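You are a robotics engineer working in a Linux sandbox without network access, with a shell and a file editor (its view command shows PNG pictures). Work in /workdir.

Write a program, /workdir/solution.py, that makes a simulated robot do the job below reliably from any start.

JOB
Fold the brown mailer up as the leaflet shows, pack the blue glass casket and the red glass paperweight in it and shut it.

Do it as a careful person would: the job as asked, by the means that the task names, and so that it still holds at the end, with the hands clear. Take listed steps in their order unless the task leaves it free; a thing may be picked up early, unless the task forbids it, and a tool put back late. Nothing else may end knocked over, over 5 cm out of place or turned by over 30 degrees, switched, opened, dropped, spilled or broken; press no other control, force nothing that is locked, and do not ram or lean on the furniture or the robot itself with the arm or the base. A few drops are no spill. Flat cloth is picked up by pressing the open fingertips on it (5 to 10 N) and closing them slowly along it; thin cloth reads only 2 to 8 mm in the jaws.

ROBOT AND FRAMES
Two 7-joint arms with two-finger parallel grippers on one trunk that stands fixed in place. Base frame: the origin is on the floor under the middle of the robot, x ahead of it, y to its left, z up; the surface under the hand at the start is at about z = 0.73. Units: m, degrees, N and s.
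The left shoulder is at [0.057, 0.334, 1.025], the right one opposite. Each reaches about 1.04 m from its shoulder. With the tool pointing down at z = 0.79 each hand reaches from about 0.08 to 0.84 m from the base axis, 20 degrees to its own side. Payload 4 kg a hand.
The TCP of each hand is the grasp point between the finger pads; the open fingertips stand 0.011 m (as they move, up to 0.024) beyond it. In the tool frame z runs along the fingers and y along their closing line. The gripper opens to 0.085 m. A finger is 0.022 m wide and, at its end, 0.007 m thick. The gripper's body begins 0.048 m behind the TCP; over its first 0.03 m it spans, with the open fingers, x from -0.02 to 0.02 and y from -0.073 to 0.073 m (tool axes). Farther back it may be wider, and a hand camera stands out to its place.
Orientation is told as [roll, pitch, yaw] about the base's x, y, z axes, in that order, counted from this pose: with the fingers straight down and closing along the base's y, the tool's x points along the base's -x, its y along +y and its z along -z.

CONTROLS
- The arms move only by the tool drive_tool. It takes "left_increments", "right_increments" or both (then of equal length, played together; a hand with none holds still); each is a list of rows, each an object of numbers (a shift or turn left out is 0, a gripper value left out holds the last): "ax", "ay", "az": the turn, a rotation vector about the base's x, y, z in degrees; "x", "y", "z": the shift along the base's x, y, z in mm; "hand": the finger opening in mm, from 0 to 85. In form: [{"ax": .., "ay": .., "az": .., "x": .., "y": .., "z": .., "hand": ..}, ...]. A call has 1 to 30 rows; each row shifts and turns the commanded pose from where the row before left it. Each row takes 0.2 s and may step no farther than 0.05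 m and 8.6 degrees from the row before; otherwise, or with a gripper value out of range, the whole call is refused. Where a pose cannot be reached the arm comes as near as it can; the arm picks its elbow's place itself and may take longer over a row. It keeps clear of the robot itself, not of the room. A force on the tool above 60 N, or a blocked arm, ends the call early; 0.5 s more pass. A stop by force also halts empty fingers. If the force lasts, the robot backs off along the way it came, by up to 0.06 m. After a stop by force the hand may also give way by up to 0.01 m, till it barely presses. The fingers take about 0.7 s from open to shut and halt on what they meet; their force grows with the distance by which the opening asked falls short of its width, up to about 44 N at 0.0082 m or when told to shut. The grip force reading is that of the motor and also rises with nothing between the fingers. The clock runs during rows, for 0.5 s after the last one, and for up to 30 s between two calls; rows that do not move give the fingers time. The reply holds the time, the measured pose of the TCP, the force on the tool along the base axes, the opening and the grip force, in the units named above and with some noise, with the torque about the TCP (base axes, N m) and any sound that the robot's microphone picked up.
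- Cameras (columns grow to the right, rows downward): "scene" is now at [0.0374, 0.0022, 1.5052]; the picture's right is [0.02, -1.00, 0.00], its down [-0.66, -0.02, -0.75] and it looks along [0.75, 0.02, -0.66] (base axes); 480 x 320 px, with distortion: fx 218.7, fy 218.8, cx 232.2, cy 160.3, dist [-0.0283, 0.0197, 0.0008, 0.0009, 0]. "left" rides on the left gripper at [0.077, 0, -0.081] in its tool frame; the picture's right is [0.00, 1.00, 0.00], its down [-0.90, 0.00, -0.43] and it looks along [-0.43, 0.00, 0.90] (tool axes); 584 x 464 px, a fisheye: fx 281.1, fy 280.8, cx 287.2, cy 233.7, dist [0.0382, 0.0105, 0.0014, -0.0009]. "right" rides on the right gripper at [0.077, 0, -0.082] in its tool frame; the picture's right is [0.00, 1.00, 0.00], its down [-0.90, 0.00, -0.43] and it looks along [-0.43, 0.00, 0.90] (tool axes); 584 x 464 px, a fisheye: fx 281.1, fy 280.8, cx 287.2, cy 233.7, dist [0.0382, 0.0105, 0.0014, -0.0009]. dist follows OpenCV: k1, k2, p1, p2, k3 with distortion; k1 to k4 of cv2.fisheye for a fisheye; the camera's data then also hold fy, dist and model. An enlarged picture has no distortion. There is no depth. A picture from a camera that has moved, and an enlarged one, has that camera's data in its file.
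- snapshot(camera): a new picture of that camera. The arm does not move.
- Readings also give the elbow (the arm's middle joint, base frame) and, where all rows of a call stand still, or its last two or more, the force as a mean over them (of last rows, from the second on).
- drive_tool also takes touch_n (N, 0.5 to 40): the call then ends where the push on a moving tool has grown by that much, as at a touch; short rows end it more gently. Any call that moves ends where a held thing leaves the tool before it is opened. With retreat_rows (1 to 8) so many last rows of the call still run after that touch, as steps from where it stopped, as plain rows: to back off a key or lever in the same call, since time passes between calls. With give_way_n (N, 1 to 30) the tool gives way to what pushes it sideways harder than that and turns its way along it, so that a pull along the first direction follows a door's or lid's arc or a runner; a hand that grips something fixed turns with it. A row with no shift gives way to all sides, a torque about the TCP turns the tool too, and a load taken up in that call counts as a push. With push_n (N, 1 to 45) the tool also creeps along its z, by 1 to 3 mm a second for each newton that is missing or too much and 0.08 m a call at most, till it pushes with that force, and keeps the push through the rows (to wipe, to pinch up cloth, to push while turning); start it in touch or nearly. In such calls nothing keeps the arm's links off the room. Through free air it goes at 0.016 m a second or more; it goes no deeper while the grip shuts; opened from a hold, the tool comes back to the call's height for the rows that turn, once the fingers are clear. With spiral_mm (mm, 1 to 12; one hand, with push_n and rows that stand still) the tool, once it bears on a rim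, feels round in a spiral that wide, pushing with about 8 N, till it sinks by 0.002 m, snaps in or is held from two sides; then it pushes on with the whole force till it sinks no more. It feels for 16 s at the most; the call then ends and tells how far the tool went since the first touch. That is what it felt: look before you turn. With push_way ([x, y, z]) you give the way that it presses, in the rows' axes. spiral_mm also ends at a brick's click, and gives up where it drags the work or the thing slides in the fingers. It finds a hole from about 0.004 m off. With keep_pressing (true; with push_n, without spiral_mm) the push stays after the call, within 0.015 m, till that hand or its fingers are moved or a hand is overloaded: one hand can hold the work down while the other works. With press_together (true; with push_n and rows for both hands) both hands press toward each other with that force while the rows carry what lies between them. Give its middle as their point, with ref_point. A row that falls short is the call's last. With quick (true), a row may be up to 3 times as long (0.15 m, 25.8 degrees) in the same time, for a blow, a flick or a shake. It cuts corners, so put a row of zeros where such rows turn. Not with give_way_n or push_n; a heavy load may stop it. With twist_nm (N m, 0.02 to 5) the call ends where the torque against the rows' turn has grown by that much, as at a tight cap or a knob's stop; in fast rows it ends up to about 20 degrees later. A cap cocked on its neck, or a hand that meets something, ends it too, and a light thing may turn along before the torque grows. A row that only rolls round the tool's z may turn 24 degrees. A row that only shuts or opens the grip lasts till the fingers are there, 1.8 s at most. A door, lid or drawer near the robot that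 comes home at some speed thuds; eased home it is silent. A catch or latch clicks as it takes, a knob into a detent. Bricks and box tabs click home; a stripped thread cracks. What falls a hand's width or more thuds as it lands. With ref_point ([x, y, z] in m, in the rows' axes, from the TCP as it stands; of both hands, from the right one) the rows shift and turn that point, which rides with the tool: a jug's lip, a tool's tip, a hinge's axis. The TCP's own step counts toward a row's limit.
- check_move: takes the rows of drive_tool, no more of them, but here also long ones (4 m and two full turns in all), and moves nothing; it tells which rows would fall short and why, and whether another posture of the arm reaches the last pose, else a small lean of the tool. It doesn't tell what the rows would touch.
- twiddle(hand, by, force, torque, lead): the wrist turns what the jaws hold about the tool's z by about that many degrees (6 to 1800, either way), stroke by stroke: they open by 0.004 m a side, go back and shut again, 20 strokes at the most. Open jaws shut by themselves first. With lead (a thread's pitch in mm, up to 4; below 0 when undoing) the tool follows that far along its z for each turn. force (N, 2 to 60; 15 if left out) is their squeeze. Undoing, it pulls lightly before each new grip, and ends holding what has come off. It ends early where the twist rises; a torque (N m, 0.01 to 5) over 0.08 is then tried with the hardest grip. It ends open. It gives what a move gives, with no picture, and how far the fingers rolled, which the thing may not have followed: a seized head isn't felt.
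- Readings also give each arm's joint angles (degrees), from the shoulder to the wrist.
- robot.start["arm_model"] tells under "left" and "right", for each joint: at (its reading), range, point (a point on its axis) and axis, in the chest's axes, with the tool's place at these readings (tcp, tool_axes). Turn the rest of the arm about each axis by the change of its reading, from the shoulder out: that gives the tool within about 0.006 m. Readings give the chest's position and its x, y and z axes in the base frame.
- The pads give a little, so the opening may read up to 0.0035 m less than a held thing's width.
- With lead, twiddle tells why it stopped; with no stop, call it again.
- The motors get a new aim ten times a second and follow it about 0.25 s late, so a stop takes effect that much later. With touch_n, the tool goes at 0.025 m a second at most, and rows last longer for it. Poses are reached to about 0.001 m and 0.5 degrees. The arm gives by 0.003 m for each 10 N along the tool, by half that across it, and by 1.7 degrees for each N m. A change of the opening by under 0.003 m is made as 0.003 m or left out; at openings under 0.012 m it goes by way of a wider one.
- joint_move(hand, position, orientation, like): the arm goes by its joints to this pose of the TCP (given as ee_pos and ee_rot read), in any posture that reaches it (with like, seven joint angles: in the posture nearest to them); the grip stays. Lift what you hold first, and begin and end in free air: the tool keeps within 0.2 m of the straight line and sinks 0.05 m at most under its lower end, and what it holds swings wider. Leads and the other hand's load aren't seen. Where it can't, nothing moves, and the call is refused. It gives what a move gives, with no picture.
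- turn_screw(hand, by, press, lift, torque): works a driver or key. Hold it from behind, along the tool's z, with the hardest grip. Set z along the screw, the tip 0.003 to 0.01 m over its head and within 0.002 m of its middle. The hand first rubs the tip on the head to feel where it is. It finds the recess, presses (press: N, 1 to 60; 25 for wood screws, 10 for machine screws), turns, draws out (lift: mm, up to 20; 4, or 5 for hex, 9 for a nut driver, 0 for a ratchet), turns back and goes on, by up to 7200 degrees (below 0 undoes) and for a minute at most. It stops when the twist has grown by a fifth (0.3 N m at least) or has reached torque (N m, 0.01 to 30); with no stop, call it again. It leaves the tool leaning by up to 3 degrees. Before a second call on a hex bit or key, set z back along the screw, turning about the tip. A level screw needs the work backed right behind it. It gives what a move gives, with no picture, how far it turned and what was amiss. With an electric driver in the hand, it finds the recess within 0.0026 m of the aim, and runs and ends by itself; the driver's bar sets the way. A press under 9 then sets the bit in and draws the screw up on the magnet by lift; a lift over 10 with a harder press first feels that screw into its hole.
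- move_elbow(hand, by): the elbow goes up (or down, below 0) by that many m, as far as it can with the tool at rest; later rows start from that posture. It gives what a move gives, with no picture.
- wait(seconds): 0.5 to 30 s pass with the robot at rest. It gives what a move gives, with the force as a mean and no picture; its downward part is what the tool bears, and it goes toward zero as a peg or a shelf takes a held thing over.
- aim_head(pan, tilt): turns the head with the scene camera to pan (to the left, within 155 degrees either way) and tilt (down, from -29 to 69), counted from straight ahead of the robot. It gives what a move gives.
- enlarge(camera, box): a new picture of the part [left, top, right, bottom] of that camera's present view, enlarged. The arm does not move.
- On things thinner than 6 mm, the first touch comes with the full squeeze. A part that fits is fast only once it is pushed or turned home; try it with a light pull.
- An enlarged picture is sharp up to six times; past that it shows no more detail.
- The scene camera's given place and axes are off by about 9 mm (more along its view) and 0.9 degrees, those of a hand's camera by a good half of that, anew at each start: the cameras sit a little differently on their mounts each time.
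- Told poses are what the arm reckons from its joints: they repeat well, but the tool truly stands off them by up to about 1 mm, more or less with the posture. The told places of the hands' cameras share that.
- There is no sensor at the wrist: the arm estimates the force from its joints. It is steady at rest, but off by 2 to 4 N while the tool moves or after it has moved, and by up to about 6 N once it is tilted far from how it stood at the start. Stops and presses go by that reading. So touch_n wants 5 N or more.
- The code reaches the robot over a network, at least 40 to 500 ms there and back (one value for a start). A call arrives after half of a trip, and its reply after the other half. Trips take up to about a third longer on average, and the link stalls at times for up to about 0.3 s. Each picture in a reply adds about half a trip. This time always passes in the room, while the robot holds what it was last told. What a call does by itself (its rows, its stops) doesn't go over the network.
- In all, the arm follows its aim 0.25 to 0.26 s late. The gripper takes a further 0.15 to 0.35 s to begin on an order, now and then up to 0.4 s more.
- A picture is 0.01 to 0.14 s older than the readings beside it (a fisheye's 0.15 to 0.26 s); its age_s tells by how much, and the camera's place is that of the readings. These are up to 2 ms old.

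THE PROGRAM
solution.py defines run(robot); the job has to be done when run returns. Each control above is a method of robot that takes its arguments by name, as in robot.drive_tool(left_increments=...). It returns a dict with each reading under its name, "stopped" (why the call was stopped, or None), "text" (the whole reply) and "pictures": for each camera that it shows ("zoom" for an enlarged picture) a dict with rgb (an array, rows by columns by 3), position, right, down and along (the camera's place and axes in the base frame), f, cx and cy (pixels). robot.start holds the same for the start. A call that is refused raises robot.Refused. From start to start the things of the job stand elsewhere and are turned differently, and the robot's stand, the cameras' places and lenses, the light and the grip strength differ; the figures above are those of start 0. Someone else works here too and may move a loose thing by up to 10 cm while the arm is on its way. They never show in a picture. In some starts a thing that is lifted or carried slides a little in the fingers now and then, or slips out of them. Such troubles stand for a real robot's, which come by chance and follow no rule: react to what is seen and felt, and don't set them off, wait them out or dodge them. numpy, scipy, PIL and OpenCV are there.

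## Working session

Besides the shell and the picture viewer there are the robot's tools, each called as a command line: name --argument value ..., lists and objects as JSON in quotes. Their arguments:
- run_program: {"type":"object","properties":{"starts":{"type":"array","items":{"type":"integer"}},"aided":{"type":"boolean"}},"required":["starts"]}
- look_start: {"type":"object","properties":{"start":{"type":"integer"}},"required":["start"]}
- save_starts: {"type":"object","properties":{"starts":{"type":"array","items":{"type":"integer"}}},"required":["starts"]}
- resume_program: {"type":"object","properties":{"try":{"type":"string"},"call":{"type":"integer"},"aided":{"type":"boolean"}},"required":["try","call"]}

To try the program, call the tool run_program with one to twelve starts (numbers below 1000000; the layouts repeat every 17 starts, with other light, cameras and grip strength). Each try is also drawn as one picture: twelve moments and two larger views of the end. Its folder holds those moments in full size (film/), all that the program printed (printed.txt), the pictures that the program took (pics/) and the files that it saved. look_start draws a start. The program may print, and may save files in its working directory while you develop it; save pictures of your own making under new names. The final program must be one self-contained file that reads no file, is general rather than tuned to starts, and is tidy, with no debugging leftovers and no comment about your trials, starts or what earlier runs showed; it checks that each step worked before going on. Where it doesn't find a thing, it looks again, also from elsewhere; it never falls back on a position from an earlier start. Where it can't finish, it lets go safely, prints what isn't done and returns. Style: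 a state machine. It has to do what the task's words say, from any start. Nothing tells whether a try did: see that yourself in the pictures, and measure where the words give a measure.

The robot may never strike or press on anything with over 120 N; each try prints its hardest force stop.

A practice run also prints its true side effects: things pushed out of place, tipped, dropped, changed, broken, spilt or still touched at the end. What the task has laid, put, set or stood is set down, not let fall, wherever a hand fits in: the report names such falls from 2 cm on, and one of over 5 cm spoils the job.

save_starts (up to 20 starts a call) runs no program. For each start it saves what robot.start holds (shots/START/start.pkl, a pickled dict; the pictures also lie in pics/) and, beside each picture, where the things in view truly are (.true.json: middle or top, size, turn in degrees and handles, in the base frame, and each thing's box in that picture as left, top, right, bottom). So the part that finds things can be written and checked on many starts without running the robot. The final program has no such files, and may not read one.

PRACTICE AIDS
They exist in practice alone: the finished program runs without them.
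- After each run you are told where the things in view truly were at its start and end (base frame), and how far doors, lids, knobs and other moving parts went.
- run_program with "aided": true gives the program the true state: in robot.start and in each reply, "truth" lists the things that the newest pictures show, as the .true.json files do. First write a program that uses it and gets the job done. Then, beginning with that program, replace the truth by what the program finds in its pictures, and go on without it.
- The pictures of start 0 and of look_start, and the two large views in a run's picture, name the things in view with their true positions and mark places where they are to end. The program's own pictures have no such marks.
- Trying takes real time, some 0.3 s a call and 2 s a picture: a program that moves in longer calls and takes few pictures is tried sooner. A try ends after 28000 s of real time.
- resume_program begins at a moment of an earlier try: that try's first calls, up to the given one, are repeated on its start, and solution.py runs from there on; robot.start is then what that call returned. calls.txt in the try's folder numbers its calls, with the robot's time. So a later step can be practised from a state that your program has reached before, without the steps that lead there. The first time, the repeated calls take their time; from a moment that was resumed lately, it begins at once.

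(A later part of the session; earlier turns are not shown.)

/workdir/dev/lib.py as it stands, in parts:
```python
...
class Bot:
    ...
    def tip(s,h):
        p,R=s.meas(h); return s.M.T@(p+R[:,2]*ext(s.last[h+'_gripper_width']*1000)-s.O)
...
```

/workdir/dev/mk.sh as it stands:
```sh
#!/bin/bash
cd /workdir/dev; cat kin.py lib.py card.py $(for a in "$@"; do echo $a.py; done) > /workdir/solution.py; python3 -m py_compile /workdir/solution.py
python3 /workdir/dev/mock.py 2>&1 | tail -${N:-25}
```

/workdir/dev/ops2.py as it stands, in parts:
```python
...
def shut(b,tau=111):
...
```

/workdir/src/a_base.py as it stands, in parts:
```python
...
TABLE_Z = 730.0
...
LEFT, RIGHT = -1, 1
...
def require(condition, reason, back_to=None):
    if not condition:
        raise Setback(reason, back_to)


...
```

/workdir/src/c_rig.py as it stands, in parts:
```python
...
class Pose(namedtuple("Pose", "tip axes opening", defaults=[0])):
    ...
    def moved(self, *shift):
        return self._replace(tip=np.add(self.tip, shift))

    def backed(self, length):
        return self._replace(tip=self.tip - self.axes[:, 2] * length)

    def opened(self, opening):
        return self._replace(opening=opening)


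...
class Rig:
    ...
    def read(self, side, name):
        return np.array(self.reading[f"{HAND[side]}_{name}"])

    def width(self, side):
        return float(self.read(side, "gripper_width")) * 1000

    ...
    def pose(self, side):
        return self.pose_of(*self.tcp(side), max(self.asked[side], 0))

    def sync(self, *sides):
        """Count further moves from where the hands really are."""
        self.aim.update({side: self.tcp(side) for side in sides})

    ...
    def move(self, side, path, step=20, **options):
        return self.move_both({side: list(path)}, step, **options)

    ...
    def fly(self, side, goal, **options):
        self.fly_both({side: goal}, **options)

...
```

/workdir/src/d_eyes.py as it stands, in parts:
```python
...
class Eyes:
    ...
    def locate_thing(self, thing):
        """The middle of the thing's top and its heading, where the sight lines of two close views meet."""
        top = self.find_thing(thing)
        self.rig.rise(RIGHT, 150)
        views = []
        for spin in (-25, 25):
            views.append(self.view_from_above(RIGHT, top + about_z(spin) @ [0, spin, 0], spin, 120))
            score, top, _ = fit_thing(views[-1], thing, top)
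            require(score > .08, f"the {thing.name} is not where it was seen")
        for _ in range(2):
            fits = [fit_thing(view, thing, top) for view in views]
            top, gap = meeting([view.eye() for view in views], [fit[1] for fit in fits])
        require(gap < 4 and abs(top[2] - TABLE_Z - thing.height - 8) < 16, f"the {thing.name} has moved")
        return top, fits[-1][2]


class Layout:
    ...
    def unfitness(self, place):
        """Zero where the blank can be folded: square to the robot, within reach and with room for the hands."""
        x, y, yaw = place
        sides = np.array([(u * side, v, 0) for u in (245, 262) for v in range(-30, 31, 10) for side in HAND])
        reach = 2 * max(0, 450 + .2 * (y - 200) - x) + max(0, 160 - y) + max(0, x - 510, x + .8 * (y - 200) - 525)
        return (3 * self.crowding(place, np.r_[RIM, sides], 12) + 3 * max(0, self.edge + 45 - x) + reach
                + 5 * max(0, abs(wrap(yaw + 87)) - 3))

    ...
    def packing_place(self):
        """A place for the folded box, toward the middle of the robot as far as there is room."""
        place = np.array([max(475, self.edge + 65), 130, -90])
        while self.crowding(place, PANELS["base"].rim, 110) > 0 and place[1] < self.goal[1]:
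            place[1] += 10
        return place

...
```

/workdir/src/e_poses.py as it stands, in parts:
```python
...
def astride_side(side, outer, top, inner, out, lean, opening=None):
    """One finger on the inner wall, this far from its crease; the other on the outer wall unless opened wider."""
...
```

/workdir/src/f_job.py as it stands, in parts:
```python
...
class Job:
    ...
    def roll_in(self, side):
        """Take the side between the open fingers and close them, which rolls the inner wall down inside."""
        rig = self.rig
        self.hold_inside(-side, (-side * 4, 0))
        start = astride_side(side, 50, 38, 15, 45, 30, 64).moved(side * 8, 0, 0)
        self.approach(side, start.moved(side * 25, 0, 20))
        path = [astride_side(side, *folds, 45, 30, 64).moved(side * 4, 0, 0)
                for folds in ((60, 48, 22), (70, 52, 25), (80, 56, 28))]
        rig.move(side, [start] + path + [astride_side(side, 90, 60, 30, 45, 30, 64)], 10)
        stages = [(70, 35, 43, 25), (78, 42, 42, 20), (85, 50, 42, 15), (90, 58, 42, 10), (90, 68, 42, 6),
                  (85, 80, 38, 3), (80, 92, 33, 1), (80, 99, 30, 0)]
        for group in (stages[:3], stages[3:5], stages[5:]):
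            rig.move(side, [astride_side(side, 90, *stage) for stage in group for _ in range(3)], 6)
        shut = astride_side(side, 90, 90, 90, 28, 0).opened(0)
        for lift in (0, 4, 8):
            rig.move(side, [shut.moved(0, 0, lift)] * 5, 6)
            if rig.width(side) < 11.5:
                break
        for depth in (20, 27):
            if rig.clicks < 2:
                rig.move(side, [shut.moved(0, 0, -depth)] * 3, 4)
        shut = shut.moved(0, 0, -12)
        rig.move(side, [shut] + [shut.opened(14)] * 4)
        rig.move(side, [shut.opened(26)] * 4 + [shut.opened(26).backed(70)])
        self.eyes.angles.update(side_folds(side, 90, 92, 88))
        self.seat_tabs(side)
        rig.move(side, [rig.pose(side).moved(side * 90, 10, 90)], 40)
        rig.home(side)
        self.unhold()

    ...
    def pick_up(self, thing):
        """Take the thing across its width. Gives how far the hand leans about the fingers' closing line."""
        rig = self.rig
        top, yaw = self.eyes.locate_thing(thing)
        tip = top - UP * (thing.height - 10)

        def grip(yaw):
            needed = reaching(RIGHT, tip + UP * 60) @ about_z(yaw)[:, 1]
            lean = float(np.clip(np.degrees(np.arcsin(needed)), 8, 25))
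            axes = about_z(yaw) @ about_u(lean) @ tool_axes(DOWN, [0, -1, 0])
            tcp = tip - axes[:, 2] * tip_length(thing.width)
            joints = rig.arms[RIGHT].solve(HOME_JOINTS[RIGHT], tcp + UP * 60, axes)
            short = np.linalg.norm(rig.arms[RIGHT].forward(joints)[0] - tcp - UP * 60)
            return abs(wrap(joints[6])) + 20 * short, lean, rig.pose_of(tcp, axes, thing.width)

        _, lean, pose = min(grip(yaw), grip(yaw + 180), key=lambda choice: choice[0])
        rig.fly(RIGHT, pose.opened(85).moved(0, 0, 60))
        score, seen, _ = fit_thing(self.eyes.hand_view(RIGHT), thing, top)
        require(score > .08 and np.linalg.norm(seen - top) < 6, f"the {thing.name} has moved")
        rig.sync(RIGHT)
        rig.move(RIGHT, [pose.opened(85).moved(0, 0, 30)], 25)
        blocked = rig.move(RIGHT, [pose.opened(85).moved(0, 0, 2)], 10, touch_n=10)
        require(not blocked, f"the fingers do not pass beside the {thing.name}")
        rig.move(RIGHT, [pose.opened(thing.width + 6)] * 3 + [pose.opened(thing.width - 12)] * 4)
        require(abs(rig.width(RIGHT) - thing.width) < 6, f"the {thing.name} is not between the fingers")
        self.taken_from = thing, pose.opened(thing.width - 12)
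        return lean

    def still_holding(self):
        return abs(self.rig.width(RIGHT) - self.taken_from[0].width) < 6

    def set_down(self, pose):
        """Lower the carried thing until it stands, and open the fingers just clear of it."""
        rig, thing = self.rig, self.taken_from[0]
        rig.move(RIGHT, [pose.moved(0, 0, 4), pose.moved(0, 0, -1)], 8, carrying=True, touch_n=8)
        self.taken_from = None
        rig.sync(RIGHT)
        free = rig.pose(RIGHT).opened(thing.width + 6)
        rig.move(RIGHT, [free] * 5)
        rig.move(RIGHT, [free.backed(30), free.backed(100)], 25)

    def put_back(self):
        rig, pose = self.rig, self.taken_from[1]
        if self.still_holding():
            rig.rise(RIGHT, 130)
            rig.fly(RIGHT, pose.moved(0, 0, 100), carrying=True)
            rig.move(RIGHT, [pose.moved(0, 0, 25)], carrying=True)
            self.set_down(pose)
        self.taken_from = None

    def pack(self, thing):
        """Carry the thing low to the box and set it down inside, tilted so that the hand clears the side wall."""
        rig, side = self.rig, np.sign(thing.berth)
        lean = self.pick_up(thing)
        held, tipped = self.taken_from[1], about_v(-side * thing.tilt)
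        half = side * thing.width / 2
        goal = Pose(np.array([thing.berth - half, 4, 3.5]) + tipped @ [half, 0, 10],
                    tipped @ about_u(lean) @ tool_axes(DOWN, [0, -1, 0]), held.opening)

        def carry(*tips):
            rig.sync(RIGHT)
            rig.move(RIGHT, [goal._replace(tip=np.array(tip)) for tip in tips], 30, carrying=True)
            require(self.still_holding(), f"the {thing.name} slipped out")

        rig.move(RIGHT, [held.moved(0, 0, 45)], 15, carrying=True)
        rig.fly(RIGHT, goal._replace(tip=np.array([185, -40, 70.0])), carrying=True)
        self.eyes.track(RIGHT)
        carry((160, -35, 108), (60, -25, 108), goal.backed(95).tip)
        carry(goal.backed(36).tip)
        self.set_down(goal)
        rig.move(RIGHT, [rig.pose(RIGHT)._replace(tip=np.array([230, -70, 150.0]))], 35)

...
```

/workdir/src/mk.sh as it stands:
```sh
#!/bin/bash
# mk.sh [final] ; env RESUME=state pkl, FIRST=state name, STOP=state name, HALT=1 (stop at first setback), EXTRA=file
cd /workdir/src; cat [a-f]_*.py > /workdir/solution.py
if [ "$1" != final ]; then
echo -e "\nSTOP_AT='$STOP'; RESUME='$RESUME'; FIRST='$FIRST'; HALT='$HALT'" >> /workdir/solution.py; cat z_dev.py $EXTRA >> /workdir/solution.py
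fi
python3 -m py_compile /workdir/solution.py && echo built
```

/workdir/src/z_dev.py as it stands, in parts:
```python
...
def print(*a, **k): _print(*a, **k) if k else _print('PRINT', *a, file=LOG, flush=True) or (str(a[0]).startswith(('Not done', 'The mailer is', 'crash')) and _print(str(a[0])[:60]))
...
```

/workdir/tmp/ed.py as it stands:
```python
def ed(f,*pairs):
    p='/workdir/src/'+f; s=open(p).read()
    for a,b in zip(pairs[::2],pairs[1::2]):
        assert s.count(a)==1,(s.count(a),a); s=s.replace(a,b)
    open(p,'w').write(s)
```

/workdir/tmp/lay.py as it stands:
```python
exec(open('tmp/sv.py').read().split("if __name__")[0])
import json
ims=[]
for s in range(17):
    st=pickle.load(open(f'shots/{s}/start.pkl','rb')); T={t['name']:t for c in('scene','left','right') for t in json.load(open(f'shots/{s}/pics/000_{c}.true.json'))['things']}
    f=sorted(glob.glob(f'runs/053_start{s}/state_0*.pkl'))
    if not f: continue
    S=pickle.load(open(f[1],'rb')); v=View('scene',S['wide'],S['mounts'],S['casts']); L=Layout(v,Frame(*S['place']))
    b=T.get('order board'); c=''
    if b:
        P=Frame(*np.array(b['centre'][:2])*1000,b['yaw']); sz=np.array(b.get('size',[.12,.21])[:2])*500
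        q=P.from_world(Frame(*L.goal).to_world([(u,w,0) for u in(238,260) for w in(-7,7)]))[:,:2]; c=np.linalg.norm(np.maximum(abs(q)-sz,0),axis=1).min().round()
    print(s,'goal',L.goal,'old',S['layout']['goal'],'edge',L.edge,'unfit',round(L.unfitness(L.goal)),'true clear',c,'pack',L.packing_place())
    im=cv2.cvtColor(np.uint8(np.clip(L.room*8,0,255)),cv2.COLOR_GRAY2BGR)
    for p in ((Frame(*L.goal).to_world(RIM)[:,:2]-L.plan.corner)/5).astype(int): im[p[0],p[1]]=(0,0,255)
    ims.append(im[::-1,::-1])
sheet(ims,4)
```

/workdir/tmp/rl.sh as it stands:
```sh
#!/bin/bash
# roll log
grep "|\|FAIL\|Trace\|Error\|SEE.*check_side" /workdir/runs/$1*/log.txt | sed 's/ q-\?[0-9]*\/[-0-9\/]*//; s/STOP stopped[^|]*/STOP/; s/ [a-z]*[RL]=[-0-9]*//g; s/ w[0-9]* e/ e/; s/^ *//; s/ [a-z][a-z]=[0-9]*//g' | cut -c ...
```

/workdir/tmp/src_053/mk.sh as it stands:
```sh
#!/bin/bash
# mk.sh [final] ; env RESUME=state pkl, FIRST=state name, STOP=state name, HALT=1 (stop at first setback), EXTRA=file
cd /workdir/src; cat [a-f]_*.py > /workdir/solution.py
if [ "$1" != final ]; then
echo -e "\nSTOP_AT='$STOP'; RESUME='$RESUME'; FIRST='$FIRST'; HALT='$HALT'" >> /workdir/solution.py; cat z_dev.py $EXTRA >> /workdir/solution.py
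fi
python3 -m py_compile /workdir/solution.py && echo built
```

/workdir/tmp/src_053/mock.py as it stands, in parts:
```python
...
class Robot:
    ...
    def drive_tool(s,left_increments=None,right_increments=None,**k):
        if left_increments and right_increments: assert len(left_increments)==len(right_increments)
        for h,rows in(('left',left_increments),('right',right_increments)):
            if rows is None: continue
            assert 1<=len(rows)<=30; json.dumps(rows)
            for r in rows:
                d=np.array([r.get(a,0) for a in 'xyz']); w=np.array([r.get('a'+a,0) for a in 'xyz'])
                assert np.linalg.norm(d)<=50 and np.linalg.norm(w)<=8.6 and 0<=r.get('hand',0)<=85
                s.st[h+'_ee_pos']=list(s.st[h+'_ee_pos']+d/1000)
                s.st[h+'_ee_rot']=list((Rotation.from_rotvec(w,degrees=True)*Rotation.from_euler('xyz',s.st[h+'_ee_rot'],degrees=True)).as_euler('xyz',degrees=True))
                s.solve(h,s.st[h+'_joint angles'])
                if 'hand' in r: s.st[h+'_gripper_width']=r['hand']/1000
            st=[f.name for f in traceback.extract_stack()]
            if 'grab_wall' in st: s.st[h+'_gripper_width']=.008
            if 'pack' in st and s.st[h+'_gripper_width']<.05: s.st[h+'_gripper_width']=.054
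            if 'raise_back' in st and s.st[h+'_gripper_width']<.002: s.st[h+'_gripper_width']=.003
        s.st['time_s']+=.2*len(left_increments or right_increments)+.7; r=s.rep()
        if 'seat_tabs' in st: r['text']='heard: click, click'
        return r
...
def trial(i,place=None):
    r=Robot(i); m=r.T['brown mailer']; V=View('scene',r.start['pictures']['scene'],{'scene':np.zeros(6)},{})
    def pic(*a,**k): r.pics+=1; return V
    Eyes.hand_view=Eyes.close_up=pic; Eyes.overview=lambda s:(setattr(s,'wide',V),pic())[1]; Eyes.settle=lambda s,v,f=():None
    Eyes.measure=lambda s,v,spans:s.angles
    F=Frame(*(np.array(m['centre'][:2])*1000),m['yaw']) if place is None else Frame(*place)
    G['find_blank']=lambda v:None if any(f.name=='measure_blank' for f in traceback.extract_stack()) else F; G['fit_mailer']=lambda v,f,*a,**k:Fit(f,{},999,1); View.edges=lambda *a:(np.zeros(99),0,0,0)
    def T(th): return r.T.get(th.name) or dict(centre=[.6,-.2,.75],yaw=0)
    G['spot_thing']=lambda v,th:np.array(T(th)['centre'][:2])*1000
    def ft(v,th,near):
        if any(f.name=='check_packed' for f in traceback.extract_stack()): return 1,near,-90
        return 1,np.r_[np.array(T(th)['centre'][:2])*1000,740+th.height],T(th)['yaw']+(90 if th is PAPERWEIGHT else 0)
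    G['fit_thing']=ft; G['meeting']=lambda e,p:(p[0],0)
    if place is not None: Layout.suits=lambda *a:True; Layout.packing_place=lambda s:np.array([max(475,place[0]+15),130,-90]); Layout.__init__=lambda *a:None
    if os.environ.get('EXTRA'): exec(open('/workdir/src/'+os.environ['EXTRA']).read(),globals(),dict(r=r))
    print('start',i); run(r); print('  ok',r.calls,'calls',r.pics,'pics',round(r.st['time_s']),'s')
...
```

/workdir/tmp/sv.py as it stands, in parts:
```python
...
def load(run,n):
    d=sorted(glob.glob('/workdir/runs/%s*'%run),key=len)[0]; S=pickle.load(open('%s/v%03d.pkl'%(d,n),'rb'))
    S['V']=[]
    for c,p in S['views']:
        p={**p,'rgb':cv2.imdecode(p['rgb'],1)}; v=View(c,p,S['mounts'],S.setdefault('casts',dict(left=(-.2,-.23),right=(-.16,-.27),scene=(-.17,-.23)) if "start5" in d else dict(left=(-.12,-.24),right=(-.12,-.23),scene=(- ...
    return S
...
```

```bash
cd /workdir && ls runs | tr '\n' ' '; for r in 039 040 041 042; do echo == $r; grep -i -B7 "click" runs/${r}*/log.txt | cut -c1-210 | tail -14; done
```

```text
002_start5 003_start5 004_start5 005_start5 006_start5 007_start5 008_start5 009_start5 010_start5 011_start5 012_start5 013_start5 014_start5 015_start5 016_start5 017_start5 018_start13 018_start19 018_start5 019_start5 020_start5 021_start5 022_start5 023_start5 024_start5 025_start5 026_start5 027_start5 028_start5 029_start5 030_start5 031_start5 032_start5 033_start5 034_start5 035_start5 036_start5 037_start5 038_start5 039_start5 040_start5 041_start5 042_start5 043_start5 044_start5 045_start5 046_start5 047_start5 048_start5 049_start5 050_start5 051_start5 052_start0 052_start1 052_start16 052_start2 053_start0 053_start1 053_start13 053_start14 053_start16 053_start2 053_start3 053_start4 053_start6 053_start7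 053_start8 053_start9 054_start0 == 039
== 040
== 041
over       t=441 | l F[-2.7  0.5 26. ] | r tip[80.8  0.1 81.8] F[-0.3 -1.5  0.9]       bw=85 fw=86 lbe=84 lfe=85 lid=1 rbe=90 rfe=90 riw=103 row=90 rwt=76 M[0. 0. 1.] -95 0
z72        t=443 | l F[-2.4  0.5 26.1] | r tip[79.8  0.2 73.6] F[ 0.7 -0.9  4.7] heard: click, click       bw=87 fw=87 lbe=84 lfe=85 lid=1 rbe=90 rfe=90 riw=99 row=90 rwt=81 M[0. 0. 1.] -95 0
0.0003, -0.0001, 1.0247] / chest axes: [[1.0, 0.0, 0.0004], [0.0, 1.0, 0.0002], [-0.0004, -0.0002, 1.0]] / head pan, tilt: [0.2, 56.9] / heard: click, click
== 042
off        t=529 | l tip[-118.5    0.5  144.5] F[0.1 0.4 1.2] | r F[ 3.4 -0.8 27.3]       bw=88 fw=88 lfe=86 liw=30 llw=1 lwt=58 rbe=90 rfe=90 riw=86 row=90 rwt=94 M[1.  0.1 1. ] -95 0
over       t=537 | l tip[-66.3   1.4  60.5] F[-2.6 -0.7  3.4] | r F[ 1.3 -0.3 25.2]       bw=88 fw=88 lbe=89 lfe=89 liw=32 low=84 lwt=64 rbe=90 rfe=90 riw=86 row=90 rwt=94 M[1.  0.1 1. ] -95 0
i50        t=540 | l tip[-71.    1.8  39. ] F[-0.   1.5  2.7] | r F[ 1.4 -0.3 25.3]       bw=88 fw=88 lbe=89 lfe=89 liw=42 low=88 lwt=92 rbe=90 rfe=90 riw=86 row=90 rwt=94 M[1.  0.1 1. ] -95 0
i68        t=542 | l tip[-77.7   1.8  32.4] F[1.1 0.3 1.8] | r F[ 0.9 -0.3 25.3]       bw=88 fw=88 lbe=89 lfe=89 liw=60 low=89 lwt=98 rbe=90 rfe=90 riw=86 row=90 rwt=94 M[1.  0.1 1. ] -95 0
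i99        t=545 | l tip[-83.6   0.7  41.6] F[ 3.9 -0.9 -1.7] | r F[ 0.2 -1.7 26.5]       bw=88 fw=88 lbe=89 lfe=89 liw=89 low=89 lwt=80 rbe=90 rfe=90 riw=86 row=90 rwt=94 M[-1.  -0.1  1. ] -95 0
shut       t=548 | l tip[-86.3   0.9  43.1] F[-0.4 -1.6  1.1] | r F[ 0.4 -1.3 26.2]       bw=88 fw=88 lbe=90 lfe=90 liw=106 low=90 lwt=75 rbe=90 rfe=90 riw=86 row=90 rwt=94 M[-1.  -0.1  1. ] -96 0
w 0.0096
           t=549 | l tip[-86.    1.3  42.2] F[-0.2 -7.2 21.5] ERR[-1.  -1.1  6.8] | r F[-0.1 -0.8 25.7] heard: click, click       bw=88 fw=88 lbe=90 lfe=90 liw=100 low=90 lwt=80 rbe=90 rfe=90 riw=86 row=90 rwt=
```

```bash
cd /workdir && python3 - <<'E'
exec(open('tmp/ed.py').read())
ed('f_job.py','''(85, 80, 38, 3), (80, 92, 33, 1), (80, 99, 30, 0)]''','''(85, 80, 38, 3), (80, 92, 33, 1)]''',
'''        shut = astride_side(side, 90, 90, 90, 28, 0).opened(0)
        for lift in (0, 4, 8):
            rig.move(side, [shut.moved(0, 0, lift)] * 5, 6)
            if rig.width(side) < 11.5:
                break
        for depth in (20, 27):
''','''        shut = astride_side(side, 90, 90, 90, 28, 0).opened(8)
        for lift in (0, 4, 8):
            rig.move(side, [shut.moved(0, 0, lift)] * 5, 6)
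            if rig.width(side) < 11.5:
                break
        for depth in (8, 14, 20, 27):
''')
E
RESUME=/workdir/runs/053_start0/state_368.pkl HALT=1 STOP="lift the left side" src/mk.sh
```

```text
built
```

resume_program --try "053_start0" --call 368 --aided true

```text
start 0: the program ran to its end; ended at 804 s after 32 calls; force stops 0; side effects: none; picture: runs/055_start0/film.png
truly, at the start (base frame, m): brown mailer middle [0.591, 0.221, 0.731], turned -39.0 degrees; blue glass casket middle [0.654, -0.046, 0.752], turned -48.0 degrees; brown mailer inside top [0.593, 0.224, 0.733], turned -39.0 degrees; red glass paperweight middle [0.569, -0.108, 0.75], turned -150.0 degrees; kaleidoscope barrel middle [0.599, -0.652, 0.795], turned -82.0 degrees; brown mailer left wall top middle [0.467, 0.322, 0.731], turned to 0.0 degrees (shut 90.0, open 0.0); brown mailer left outer wall middle [0.496, 0.298, 0.731], turned to -0.0 degrees (shut 90.0, open 0.0); brown mailer left inner wall middle [0.438, 0.345, 0.731], turned to 0.0 degrees (shut 90.0, open 0.0); brown mailer left front ear middle [0.449, 0.221, 0.731], turned to -0.0 degrees (shut 90.0, open 0.0); blue glass wheel middle [0.601, -0.516, 0.748], turned 90.0 degrees; brown mailer left back ear middle [0.562, 0.36, 0.731], turned to 0.0 degrees (shut 90.0, open 0.0); brown mailer front wall middle [0.534, 0.151, 0.731], turned to 0.0 degrees (shut 90.0, open 0.0); wheel board middle [0.673, -0.58, 0.741], turned -90.0 degrees; brown mailer back wall middle [0.648, 0.291, 0.731], turned to -0.0 degrees (shut 90.0, open 0.0); brown mailer left lid wing middle [0.625, 0.425, 0.731], turned to 0.0 degrees (shut 90.0, open 0.0); brown mailer lid middle [0.704, 0.36, 0.731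], turned to -0.0 degrees (shut 90.0, open 0.0)
truly, at the end (base frame, m): brown mailer middle [0.481, 0.233, 0.731], turned -89.0 degrees; blue glass casket middle [0.654, -0.046, 0.752], turned -48.0 degrees; brown mailer inside top [0.485, 0.234, 0.733], turned -89.0 degrees; red glass paperweight middle [0.569, -0.108, 0.75], turned -150.0 degrees; brown mailer left lid wing middle [0.538, 0.337, 0.854], turned to 1.8 degrees (shut 90.0, open 0.0); brown mailer left inner wall middle [0.476, 0.43, 0.732], turned to -0.0 degrees (shut 90.0, open 0.0); brown mailer left wall top middle [0.477, 0.393, 0.732], turned to -0.0 degrees (shut 90.0, open 0.0); brown mailer left front ear middle [0.446, 0.32, 0.765], turned to 84.1 degrees (shut 90.0, open 0.0); brown mailer left outer wall middle [0.478, 0.356, 0.732], turned to 0.1 degrees (shut 90.0, open 0.0); brown mailer left back ear middle [0.511, 0.322, 0.765], turned to 84.2 degrees (shut 90.0, open 0.0); brown mailer tuck flap middle [0.544, 0.235, 0.94], turned to 0.1 degrees (shut 90.0, open 0.0); brown mailer lid middle [0.541, 0.235, 0.854], turned to 0.4 degrees (shut 90.0, open 0.0); blue glass wheel middle [0.601, -0.516, 0.748], turned 90.0 degrees; brown mailer front wall middle [0.423, 0.232, 0.765], turned to 88.0 degrees (shut 90.0, open 0.0); brown mailer back wall middle [0.539, 0.235, 0.766], turned to 88.0 degrees (shut 90.0, open 0.0); kaleidoscope barrel middle [0.599, -0.652, 0.795], turned -82.0 degrees
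truly, parts that move: brown mailer left wall top turns from 90 (shut) to 0 (open) degrees: 0 at the start, 0 to 0 on the way, -0 at the end; brown mailer left outer wall turns from 90 (shut) to 0 (open) degrees: -0 at the start, -0 to 0.1 on the way, 0.1 at the end; brown mailer left inner wall turns from 90 (shut) to 0 (open) degrees: 0 at the start, 0 to 0 on the way, -0 at the end; brown mailer left front ear turns from 90 (shut) to 0 (open) degrees: -0 at the start, -0 to 84.1 on the way, 84.1 at the end; brown mailer left back ear turns from 90 (shut) to 0 (open) degrees: 0 at the start, 0 to 84.2 on the way, 84.2 at the end; brown mailer front wall turns from 90 (shut) to 0 (open) degrees: 0 at the start, 0 to 88 on the way, 88 at the end; brown mailer back wall turns from 90 (shut) to 0 (open) degrees: -0 at the start, -0 to 88 on the way, 88 at the end; brown mailer left lid wing turns from 90 (shut) to 0 (open) degrees: 0 at the start, 0 to 1.8 on the way, 1.8 at the end
```

```bash
cd /workdir && tmp/rl.sh 055 5
```

```text
roll_in:1453 762 r[76 1 33] F[-2 0 2] e1 | 89.7 89.5 67.7 tab u55.1 z6.6 g1 w25.1
roll_in:1453 764 r[82 1 38] F[-4 1 -6] e4 | 89.1 80.5 88.1 tab u68.2 z3.8 g9 w16.3
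roll_in:1456 766 r[86 1 42] F[0 -2 -8] e3 | 90.0 69.0 111.0 tab u82.0 z3.4 g5 w9.1
roll_in:1461 768 r[85 1 42] F[3 -3 4] e5 | 90.4 72.4 107.7 tab u82.0 z3.0 g5 w9.5
roll_in:1461 769 r[85 3 39] F[4 -3 8] e8 | 90.4 80.0 100.3 tab u82.1 z2.1 g6 w9.5 heard: click, click
roll_in:1463 771 r[85 2 33] F[-1 0 1] e1 | 89.7 79.8 99.5 tab u80.9 z2.2 g0 w14.4
roll_in:1464 774 r[85 -25 98] F[-1 0 -2] e1 | 89.7 79.8 99.5 tab u80.9 z2.2 g0 w26.2
seat_tabs:1475 776 r[83 3 102] F[1 0 -1] e1 | 89.7 79.8 99.5 tab u80.9 z2.2 g33 w0.0
seat_tabs:1477 777 r[83 3 84] F[0 -1 1] e1 | 89.7 79.8 99.5 tab u80.9 z2.2 g33 w0.0
seat_tabs:1479 779 r[82 4 73] F[4 -7 24] e16 | 90.4 94.0 86.4 tab u82.1 z0.5 g34 w0.0
seat_tabs:1480 781 r[83 4 102] F[0 -1 0] e0 | 89.6 92.9 86.5 tab u80.9 z0.7 g33 w0.0
roll_in:1467 783 r[173 14 192] F[1 -1 -1] e0 | 89.6 92.9 86.5 tab u80.9 z0.7 g33 w0.0
SEE 2 check_side_home:1487 at [480.8 232.8 -88.8] moved [-1.7 -1.2 -0.3] err [-0.2 -0.2  0.2] n=441 q=0.94/90
```

```bash
cd /workdir; python3 - <<'E'
exec(open('tmp/ed.py').read())
ed('f_job.py','.opened(8)\n','.opened(7)  # a light pinch, which lets the tabs drop\n','for depth in (8, 14, 20, 27)','for depth in (14, 20, 28)')
E
cat > tmp/moved.py <<'E'
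import pickle,glob,sys,numpy as np
for d in sorted(glob.glob('/workdir/runs/%s_*'%sys.argv[1])):
    last={}; o=''
    for f in sorted(glob.glob(d+'/v*.pkl')):
        S=pickle.load(open(f,'rb'))
        for n in('blue glass casket','red glass paperweight','order board','brown mailer'):
            t=S['truth'].get(n)
            if not t: continue
            p=np.array(t['centre'][:2])*1000
            if n in last and np.linalg.norm(p-last[n])>12 and not S['tag'].startswith(('check_square','check_near','check_packed','pack:')): o+=' [%s %s %s %s]'%(f[-7:-4],S['tag'],n[:4],(p-last[n]).round())
            last[n]=p
    print(d.split('_')[-1],o)
E
python3 tmp/moved.py 053; awk '/STATE pack the casket/{p=1} /STATE fold the tuck/{p=0} p' runs/053_start9/log.txt | sed 's/ q-\?[0-9]*\/[-0-9\/]*//g' | grep -v "check_packed:.* l\[" | cut -c1-140 | head -36
```

```text
start0 
start1 
start13 
start14 
start16 
start2 
start3 
start4  [037 check_side_up:1405 red  [-3. 12.]]
start6 
start7 
start8 
start9 
STATE pack the casket call 483 try 1
  pick_up:1497 928 r[288 -44 122] F[-2 0 -1] w37 e1 
THING 50 blue 0.55 [515.4 -99.3 764. ] err [-1.6  0.7  0. ] 1 tilt 0
  pick_up:1497 932 r[303 -14 123] F[1 -1 1] w36 e1 
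THING 51 blue 0.55 [515.4 -99.3 764. ] err [-1.6  0.7  0. ] -1 tilt 0
THING 51 blue 0.55 [515.4 -99.3 764. ] err [-1.6  0.7  0. ] 1 tilt 0
THING 51 blue 0.55 [515.4 -99.3 764. ] err [-1.6  0.7  0. ] -1 tilt 0
THING 51 blue 0.55 [515.4 -99.3 764. ] err [-1.6  0.7  0. ] 1 tilt 0
THING 51 blue 0.55 [515.4 -99.3 764. ] err [-1.6  0.7  0. ] -1 tilt 0
  pick_up:1510 937 r[269 43 79] F[1 0 0] w85 e1 
THING 52 blue 0.30 [520.4 -96.3 764. ] err [3.4 3.7 0. ] 1 tilt 0
  pick_up:1514 939 r[270 42 50] F[0 -1 1] w85 e1 
  pick_up:1515 940 r[271 43 22] F[0 0 1] w85 e1 
  pick_up:1517 942 r[270 43 22] F[0 1 -2] w54 e1 
  pack:1558 944 r[270 42 67] F[1 0 -2] w54 e1 
  pack:1559 950 r[185 -39 71] F[1 -1 0] w54 e2 
  pack:1559 952 ELBOW r[185 -39 71] F[1 0 -1] w54 e1 
SEE 53 pack:1560 at [472.3 171.2 -90.3] moved [ 0.1  0.8 -0.4] err [-0.7  1.2 -0.3] n=650 q=0.83 
  carry:1555 956 r[-10 -11 112] F[1 -1 -2] w54 e2 
  carry:1555 957 r[-25 -1 58] F[0 0 -2] w54 e2 
  set_down:1528 959 r[-34 4 23] F[1 1 -2] w54 e2 
  set_down:1532 961 r[-34 5 21] F[0 0 0] w60 e1 
  set_down:1533 962 r[-8 -10 116] F[0 -2 0] w60 e1 
  pack:1564 964 r[230 -69 150] F[0 0 -1] w60 e1 
SEE 54 check_packed:1568 at [472.3 170.2 -89.9] moved [-0.  -0.9  0.4] err [-0.7  0.2  0.1] n=391 q=0.92 
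THING 55 blue 0.76 [475.2 204.2 757. ] err [-0.8 -1.8  0. ] 1 tilt 0
STATE pack the paperweight call 516 try 1
  pick_up:1497 979 r[276 57 124] F[0 0 0] w60 e1 
  pick_up:1497 980 ELBOW r[277 58 124] F[3 -2 -1] w60 e1 
THING 56 red  1.14 [619.9 -83.  761. ] err [-1.1 -0.   0. ] -1 tilt 0
  pick_up:1497 985 r[283 87 124] F[1 0 -1] w60 e1 
THING 57 red  1.22 [618.9 -83.  761. ] err [-2.1 -0.   0. ] -1 tilt 0
THING 57 red  1.14 [619.9 -83.  761. ] err [-1.1 -0.   0. ] -1 tilt 0
THING 57 red  1.22 [618.9 -83.  761. ] err [-2.1 -0.   0. ] -1 tilt 0
THING 57 red  1.16 [619.4 -83.1 761.1] err [-1.6 -0.1  0.1] -1 tilt 0
THING 57 red  1.20 [619.4 -83.1 761.1] err [-1.6 -0.1  0.1] -1 tilt 0
```

```bash
cd /workdir && for s in 2 9 14; do grep -A1 "pick_up:1510 [0-9]* r" runs/053_start$s/log.txt | grep THING; grep "^CAL" runs/053_start$s/log.txt | tail -1 | cut -c1-200; done; python3 tmp/sv.py 053_start9 51 52 58
```

```text
THING 50 blue 0.60 [ 664.9 -267.1  764. ] err [-0.1 -0.1  0. ] 1 tilt 0
THING 56 red  0.75 [ 655.9 -373.3  754.2] err [-0.1 -1.3 -6.8] 1 tilt 0
CAL [488.6 190.2 -84.7] [ 1.6 -0.8  0.3] (1799, 0.9787812840043526) [  3.  -13.7  -7.3   0.2   0.1   0.2] [ 0.2  2.3 -4.7  0.7  0.3 -0.1] [ 4.7 -4.5 -5.9  0.  -0.  -0.1] [-25. -10.] [-16. -12.] [-15. 
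THING 52 blue 0.30 [520.4 -96.3 764. ] err [3.4 3.7 0. ] 1 tilt 0
THING 58 red  1.09 [624.4 -81.1 761.1] err [3.4 1.9 0.1] -1 tilt 0
CAL [472.4 230.2 -88.4] [ 0.4  0.2 -0.4] (1775, 0.9872080088987765) [ -2.3  -3.6 -13.4   0.1   0.3  -0.8] [-4.9  2.9 -0.5 -0.3  0.2 -0.8] [ 0.5  1.4  1.1 -0.2 -0.3 -0.8] [-23. -12.] [-18. -15.] [-16. 
THING 50 blue 0.40 [ 541.3 -219.3  760.9] err [ 2.3  0.7 -3.1] 1 tilt 0
THING 56 red  1.08 [ 438.  -244.6  756.7] err [ 1.   0.4 -4.3] 1 tilt 0
CAL [446.7 209.8 -87.1] [-0.3 -0.2 -0.1] (2190, 0.9829443447037702) [ 1.9 13.  -8.2 -0.1  0.2  1.1] [  5.   -2.8 -13.2  -0.1  -0.8   0.2] [ 2.3  2.3 14.5 -0.1  0.1  0.6] [-13. -18.] [-15. -17.] [-12. 
```

View /workdir/tmp/m.png

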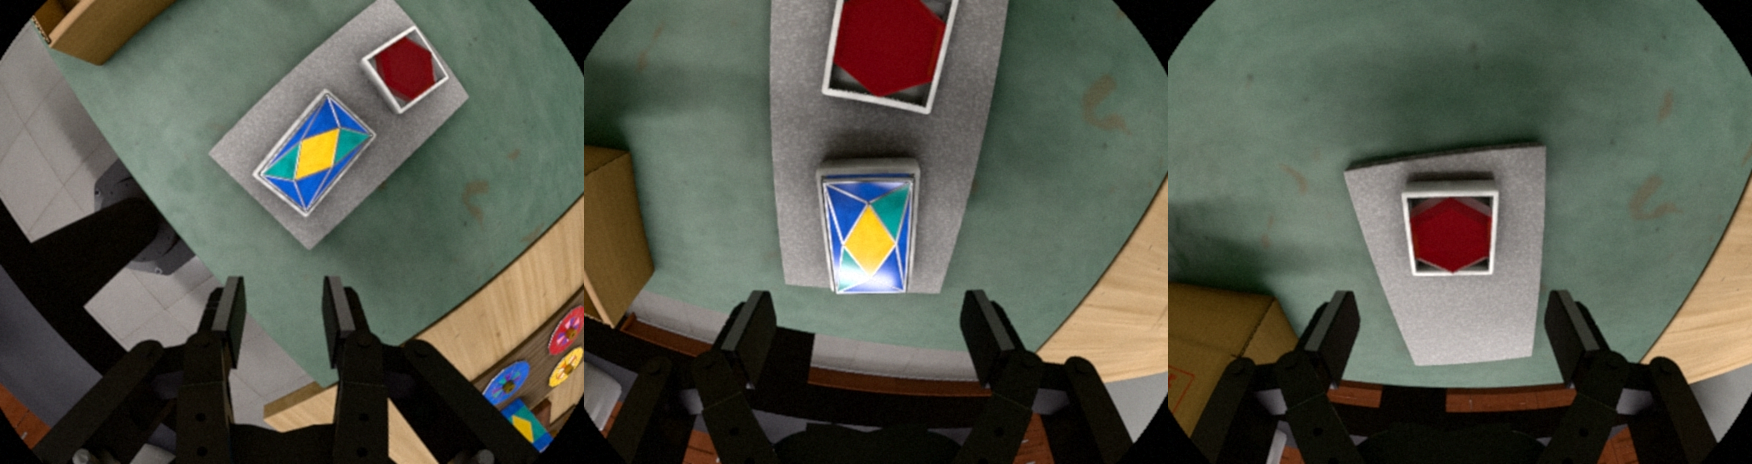

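```bash
cd /workdir && python3 - <<'E'
exec(open('tmp/ed.py').read())
ed('f_job.py','np.linalg.norm(seen - top) < 6','np.linalg.norm(seen - top) < 9',
'''        rig.fly(RIGHT, pose.opened(85).moved(0, 0, 60))
''','''        ready = pose.opened(thing.width + 16 if self.repeats % 3 == 2 else 85)
        rig.fly(RIGHT, ready.moved(0, 0, 60))
''','''        rig.move(RIGHT, [pose.opened(85).moved(0, 0, 30)], 25)
        blocked = rig.move(RIGHT, [pose.opened(85).moved(0, 0, 2)], 10, touch_n=10)
''','''        rig.move(RIGHT, [ready.moved(0, 0, 35)], 25)
        blocked = rig.move(RIGHT, [ready.moved(0, 0, 2)], 10, touch_n=10)
''','''        rig.move(RIGHT, [pose.moved(0, 0, 4), pose.moved(0, 0, -1)], 8, carrying=True, touch_n=8)
        self.taken_from = None
        rig.sync(RIGHT)
''','''        rig.move(RIGHT, [pose.moved(0, 0, 20), pose.moved(0, 0, -3)], 8, carrying=True, touch_n=9)
        rig.sync(RIGHT)
        require(rig.pose(RIGHT).tip[2] < pose.tip[2] + 18, f"the {thing.name} does not go down")
        self.taken_from = None
''','''            rig.move(RIGHT, [pose.moved(0, 0, 25)], carrying=True)
''','',
'''        def carry(*tips):
            rig.sync(RIGHT)
            rig.move(RIGHT, [goal._replace(tip=np.array(tip)) for tip in tips], 30, carrying=True)
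            require(self.still_holding(), f"the {thing.name} slipped out")

''','','''        carry((160, -35, 108), (60, -25, 108), goal.backed(95).tip)
        carry(goal.backed(36).tip)
''','''        rig.sync(RIGHT)
        over = goal.moved(-side * 8, -4, 88)
        rig.move(RIGHT, [over._replace(tip=np.array([u, -30, 108.0])) for u in (160, 70)] + [over], 30, carrying=True)
        require(self.still_holding(), f"the {thing.name} slipped out")
''')
ed('d_eyes.py','abs(top[2] - TABLE_Z - thing.height - 8) < 16','-10 < top[2] - TABLE_Z - thing.height < 40')
E
sed -i "s/r.T.get(th.name) or/r.T.get(th.name) or/; s/if 'grab_wall' in st: s.st\[h+'_gripper_width'\]=.008/if 'grab_wall' in st: s.st[h+'_gripper_width']=.008/; s/max(475,place\[0\]+15),130/max(475,place[0]+15),place[1]-70/" src/mock.py; S=4 PLACE="[(470,270,-87),(520,200,-87),(440,170,-87),(476,277,-85)]" python3 src/mock.py 2>&1 | cut -c1-150; S=16,3,13 UPTO=3 python3 src/mock.py | cut -c1-150; src/mk.sh
```

```text
(470, 270, -87)
start 4
  UNREACH left [413. 406. 940.] [-33.   7. -20. 123.  -2.  36. 173.] grab_wall:1141 approach:1107
  UNREACH left [425. 362. 892.] [-41.  17. -39. 128.  16.  25. 172.] release_wall:1148 step_aside:1101
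  UNREACH left [576. 405. 878.] [-37.  85. -38.  28. -18. 115.  26.] fold_wing:1610 approach:1107
The mailer is folded, packed and shut.
  ok 369 calls 140 pics 864 s
(520, 200, -87)
start 4
  UNREACH left [626. 335. 878.] [-27.  88. -32.  18. -27. 115.  21.] fold_wing:1610 approach:1107
The mailer is folded, packed and shut.
  ok 374 calls 140 pics 865 s
(440, 170, -87)
start 4
  UNREACH left [464. 301. 863.] [-66.  76. -30. 116. -60.  60. 175.] raise_back:1275
  UNREACH left [465. 301. 862.] [-66.  76. -29. 117. -61.  60. 175.] raise_back:1277
  UNREACH left [441. 353. 861.] [-59.  65.  -9. 117. -64.  76. 175.] flatten_wing:1324 approach:1107
  UNREACH left [438. 340. 866.] [-61.  69. -11. 122. -69.  75. 184.] flatten_wing:1326
  UNREACH left [467. 300. 864.] [-55.  70. -14. 122. -75.  73. 185.] flatten_wing:1327
  UNREACH left [431. 242. 802.] [ -10.   34.   -5.  143. -129.   29.  128.] roll_in:1453
The mailer is folded, packed and shut.
  ok 373 calls 140 pics 864 s
(476, 277, -85)
start 4
  UNREACH left [419. 413. 940.] [-36.   8. -22. 122.  -1.  36. 173.] grab_wall:1141 approach:1107
  UNREACH left [431. 369. 892.] [-42.  18. -39. 126.  16.  25. 173.] release_wall:1148 step_aside:1101
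  UNREACH left [572. 418. 884.] [-38.  80. -30.  33. -20. 115.  30.] fold_wing:1610 approach:1107
  UNREACH left [582. 389. 872.] [-36.  85. -38.  30. -18. 115.  26.] fold_wing:1611
The mailer is folded, packed and shut.
  ok 371 calls 140 pics 865 s
start 16
lay the blank square: the blank does not yet lie square
lay the blank square: the blank does not yet lie square
The mailer is folded, packed and shut.
  ok 44 calls 30 pics 93 s
start 3
The mailer is folded, packed and shut.
  ok 31 calls 22 pics 66 s
start 13
The mailer is folded, packed and shut.
  ok 30 calls 22 pics 61 s
built
```

```bash
cd /workdir && python3 - <<'E'
exec(open('tmp/ed.py').read())
ed('d_eyes.py','reach = 2 * max(0, 450 + .2 * (y - 200) - x) + max(0, 160 - y) +','reach = 2 * max(0, 450 + .2 * (y - 200) - x, 195 - y) +',
'''        place = np.array([max(475, self.edge + 65), 130, -90])
''','''        x = max(475, self.edge + 65)
        place = np.array([x, 130, np.interp(x, [480, 530], [-83, -87])])
''')
E
python3 tmp/lay.py | cut -c1-26 | tr '\n' ';'; sed -i "s/place\[1\]-70,-90/place[1]-70,np.interp(place[0]+15,[480,530],[-83,-87])/" src/mock.py;  S=4 PLACE="[(465,270,-87),(520,210,-87),(440,200,-87),(450,200,-87)]" python3 src/mock.py 2>&1 | grep -v "^start\|ok\|The mail" | cut -c1-150; src/mk.sh
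```

```text
0 goal [470 220 -87] old [;1 goal [520 210 -87] old [;2 goal [480 210 -87] old [;3 goal [470 270 -87] old [;4 goal [470 270 -87] old [;6 goal [480 210 -87] old [;7 goal [480 210 -87] old [;8 goal [480 210 -87] old [;9 goal [470 250 -87] old [;13 goal [520 210 -87] old ;14 goal [450 220 -87] old ;16 goal [480 210 -87] old ;(465, 270, -87)
  UNREACH left [461. 441. 944.] [ -38.   10.  -26.  123. -167.  -26.  179.] roll_in:1468
  UNREACH left [385. 387. 937.] [-21.   2. -10. 129.  -1.  34. 177.] grab_wall:1142 approach:1108
  UNREACH left [401. 368. 895.] [-43.  14. -38. 129.  11.  28. 172.] release_wall:1149 step_aside:1102
(520, 210, -87)
(440, 200, -87)
  UNREACH left [453. 330. 860.] [-71.  79. -31. 112. -53.  63. 174.] raise_back:1276
  UNREACH left [429. 380. 866.] [-66.  68. -10. 118. -64.  77. 178.] flatten_wing:1325 approach:1108
  UNREACH left [438. 370. 866.] [-64.  68. -11. 118. -65.  77. 178.] flatten_wing:1327
  UNREACH left [467. 330. 864.] [-58.  69. -14. 119. -71.  74. 180.] flatten_wing:1328
(450, 200, -87)
  UNREACH left [463. 330. 860.] [-71.  80. -33. 111. -52.  61. 172.] raise_back:1276
  UNREACH left [439. 380. 866.] [-66.  68. -12. 117. -64.  76. 177.] flatten_wing:1325 approach:1108
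  UNREACH left [448. 370. 866.] [-64.  69. -13. 117. -65.  76. 177.] flatten_wing:1327
  UNREACH left [477. 330. 864.] [-58.  70. -16. 117. -71.  73. 179.] flatten_wing:1328
built
```

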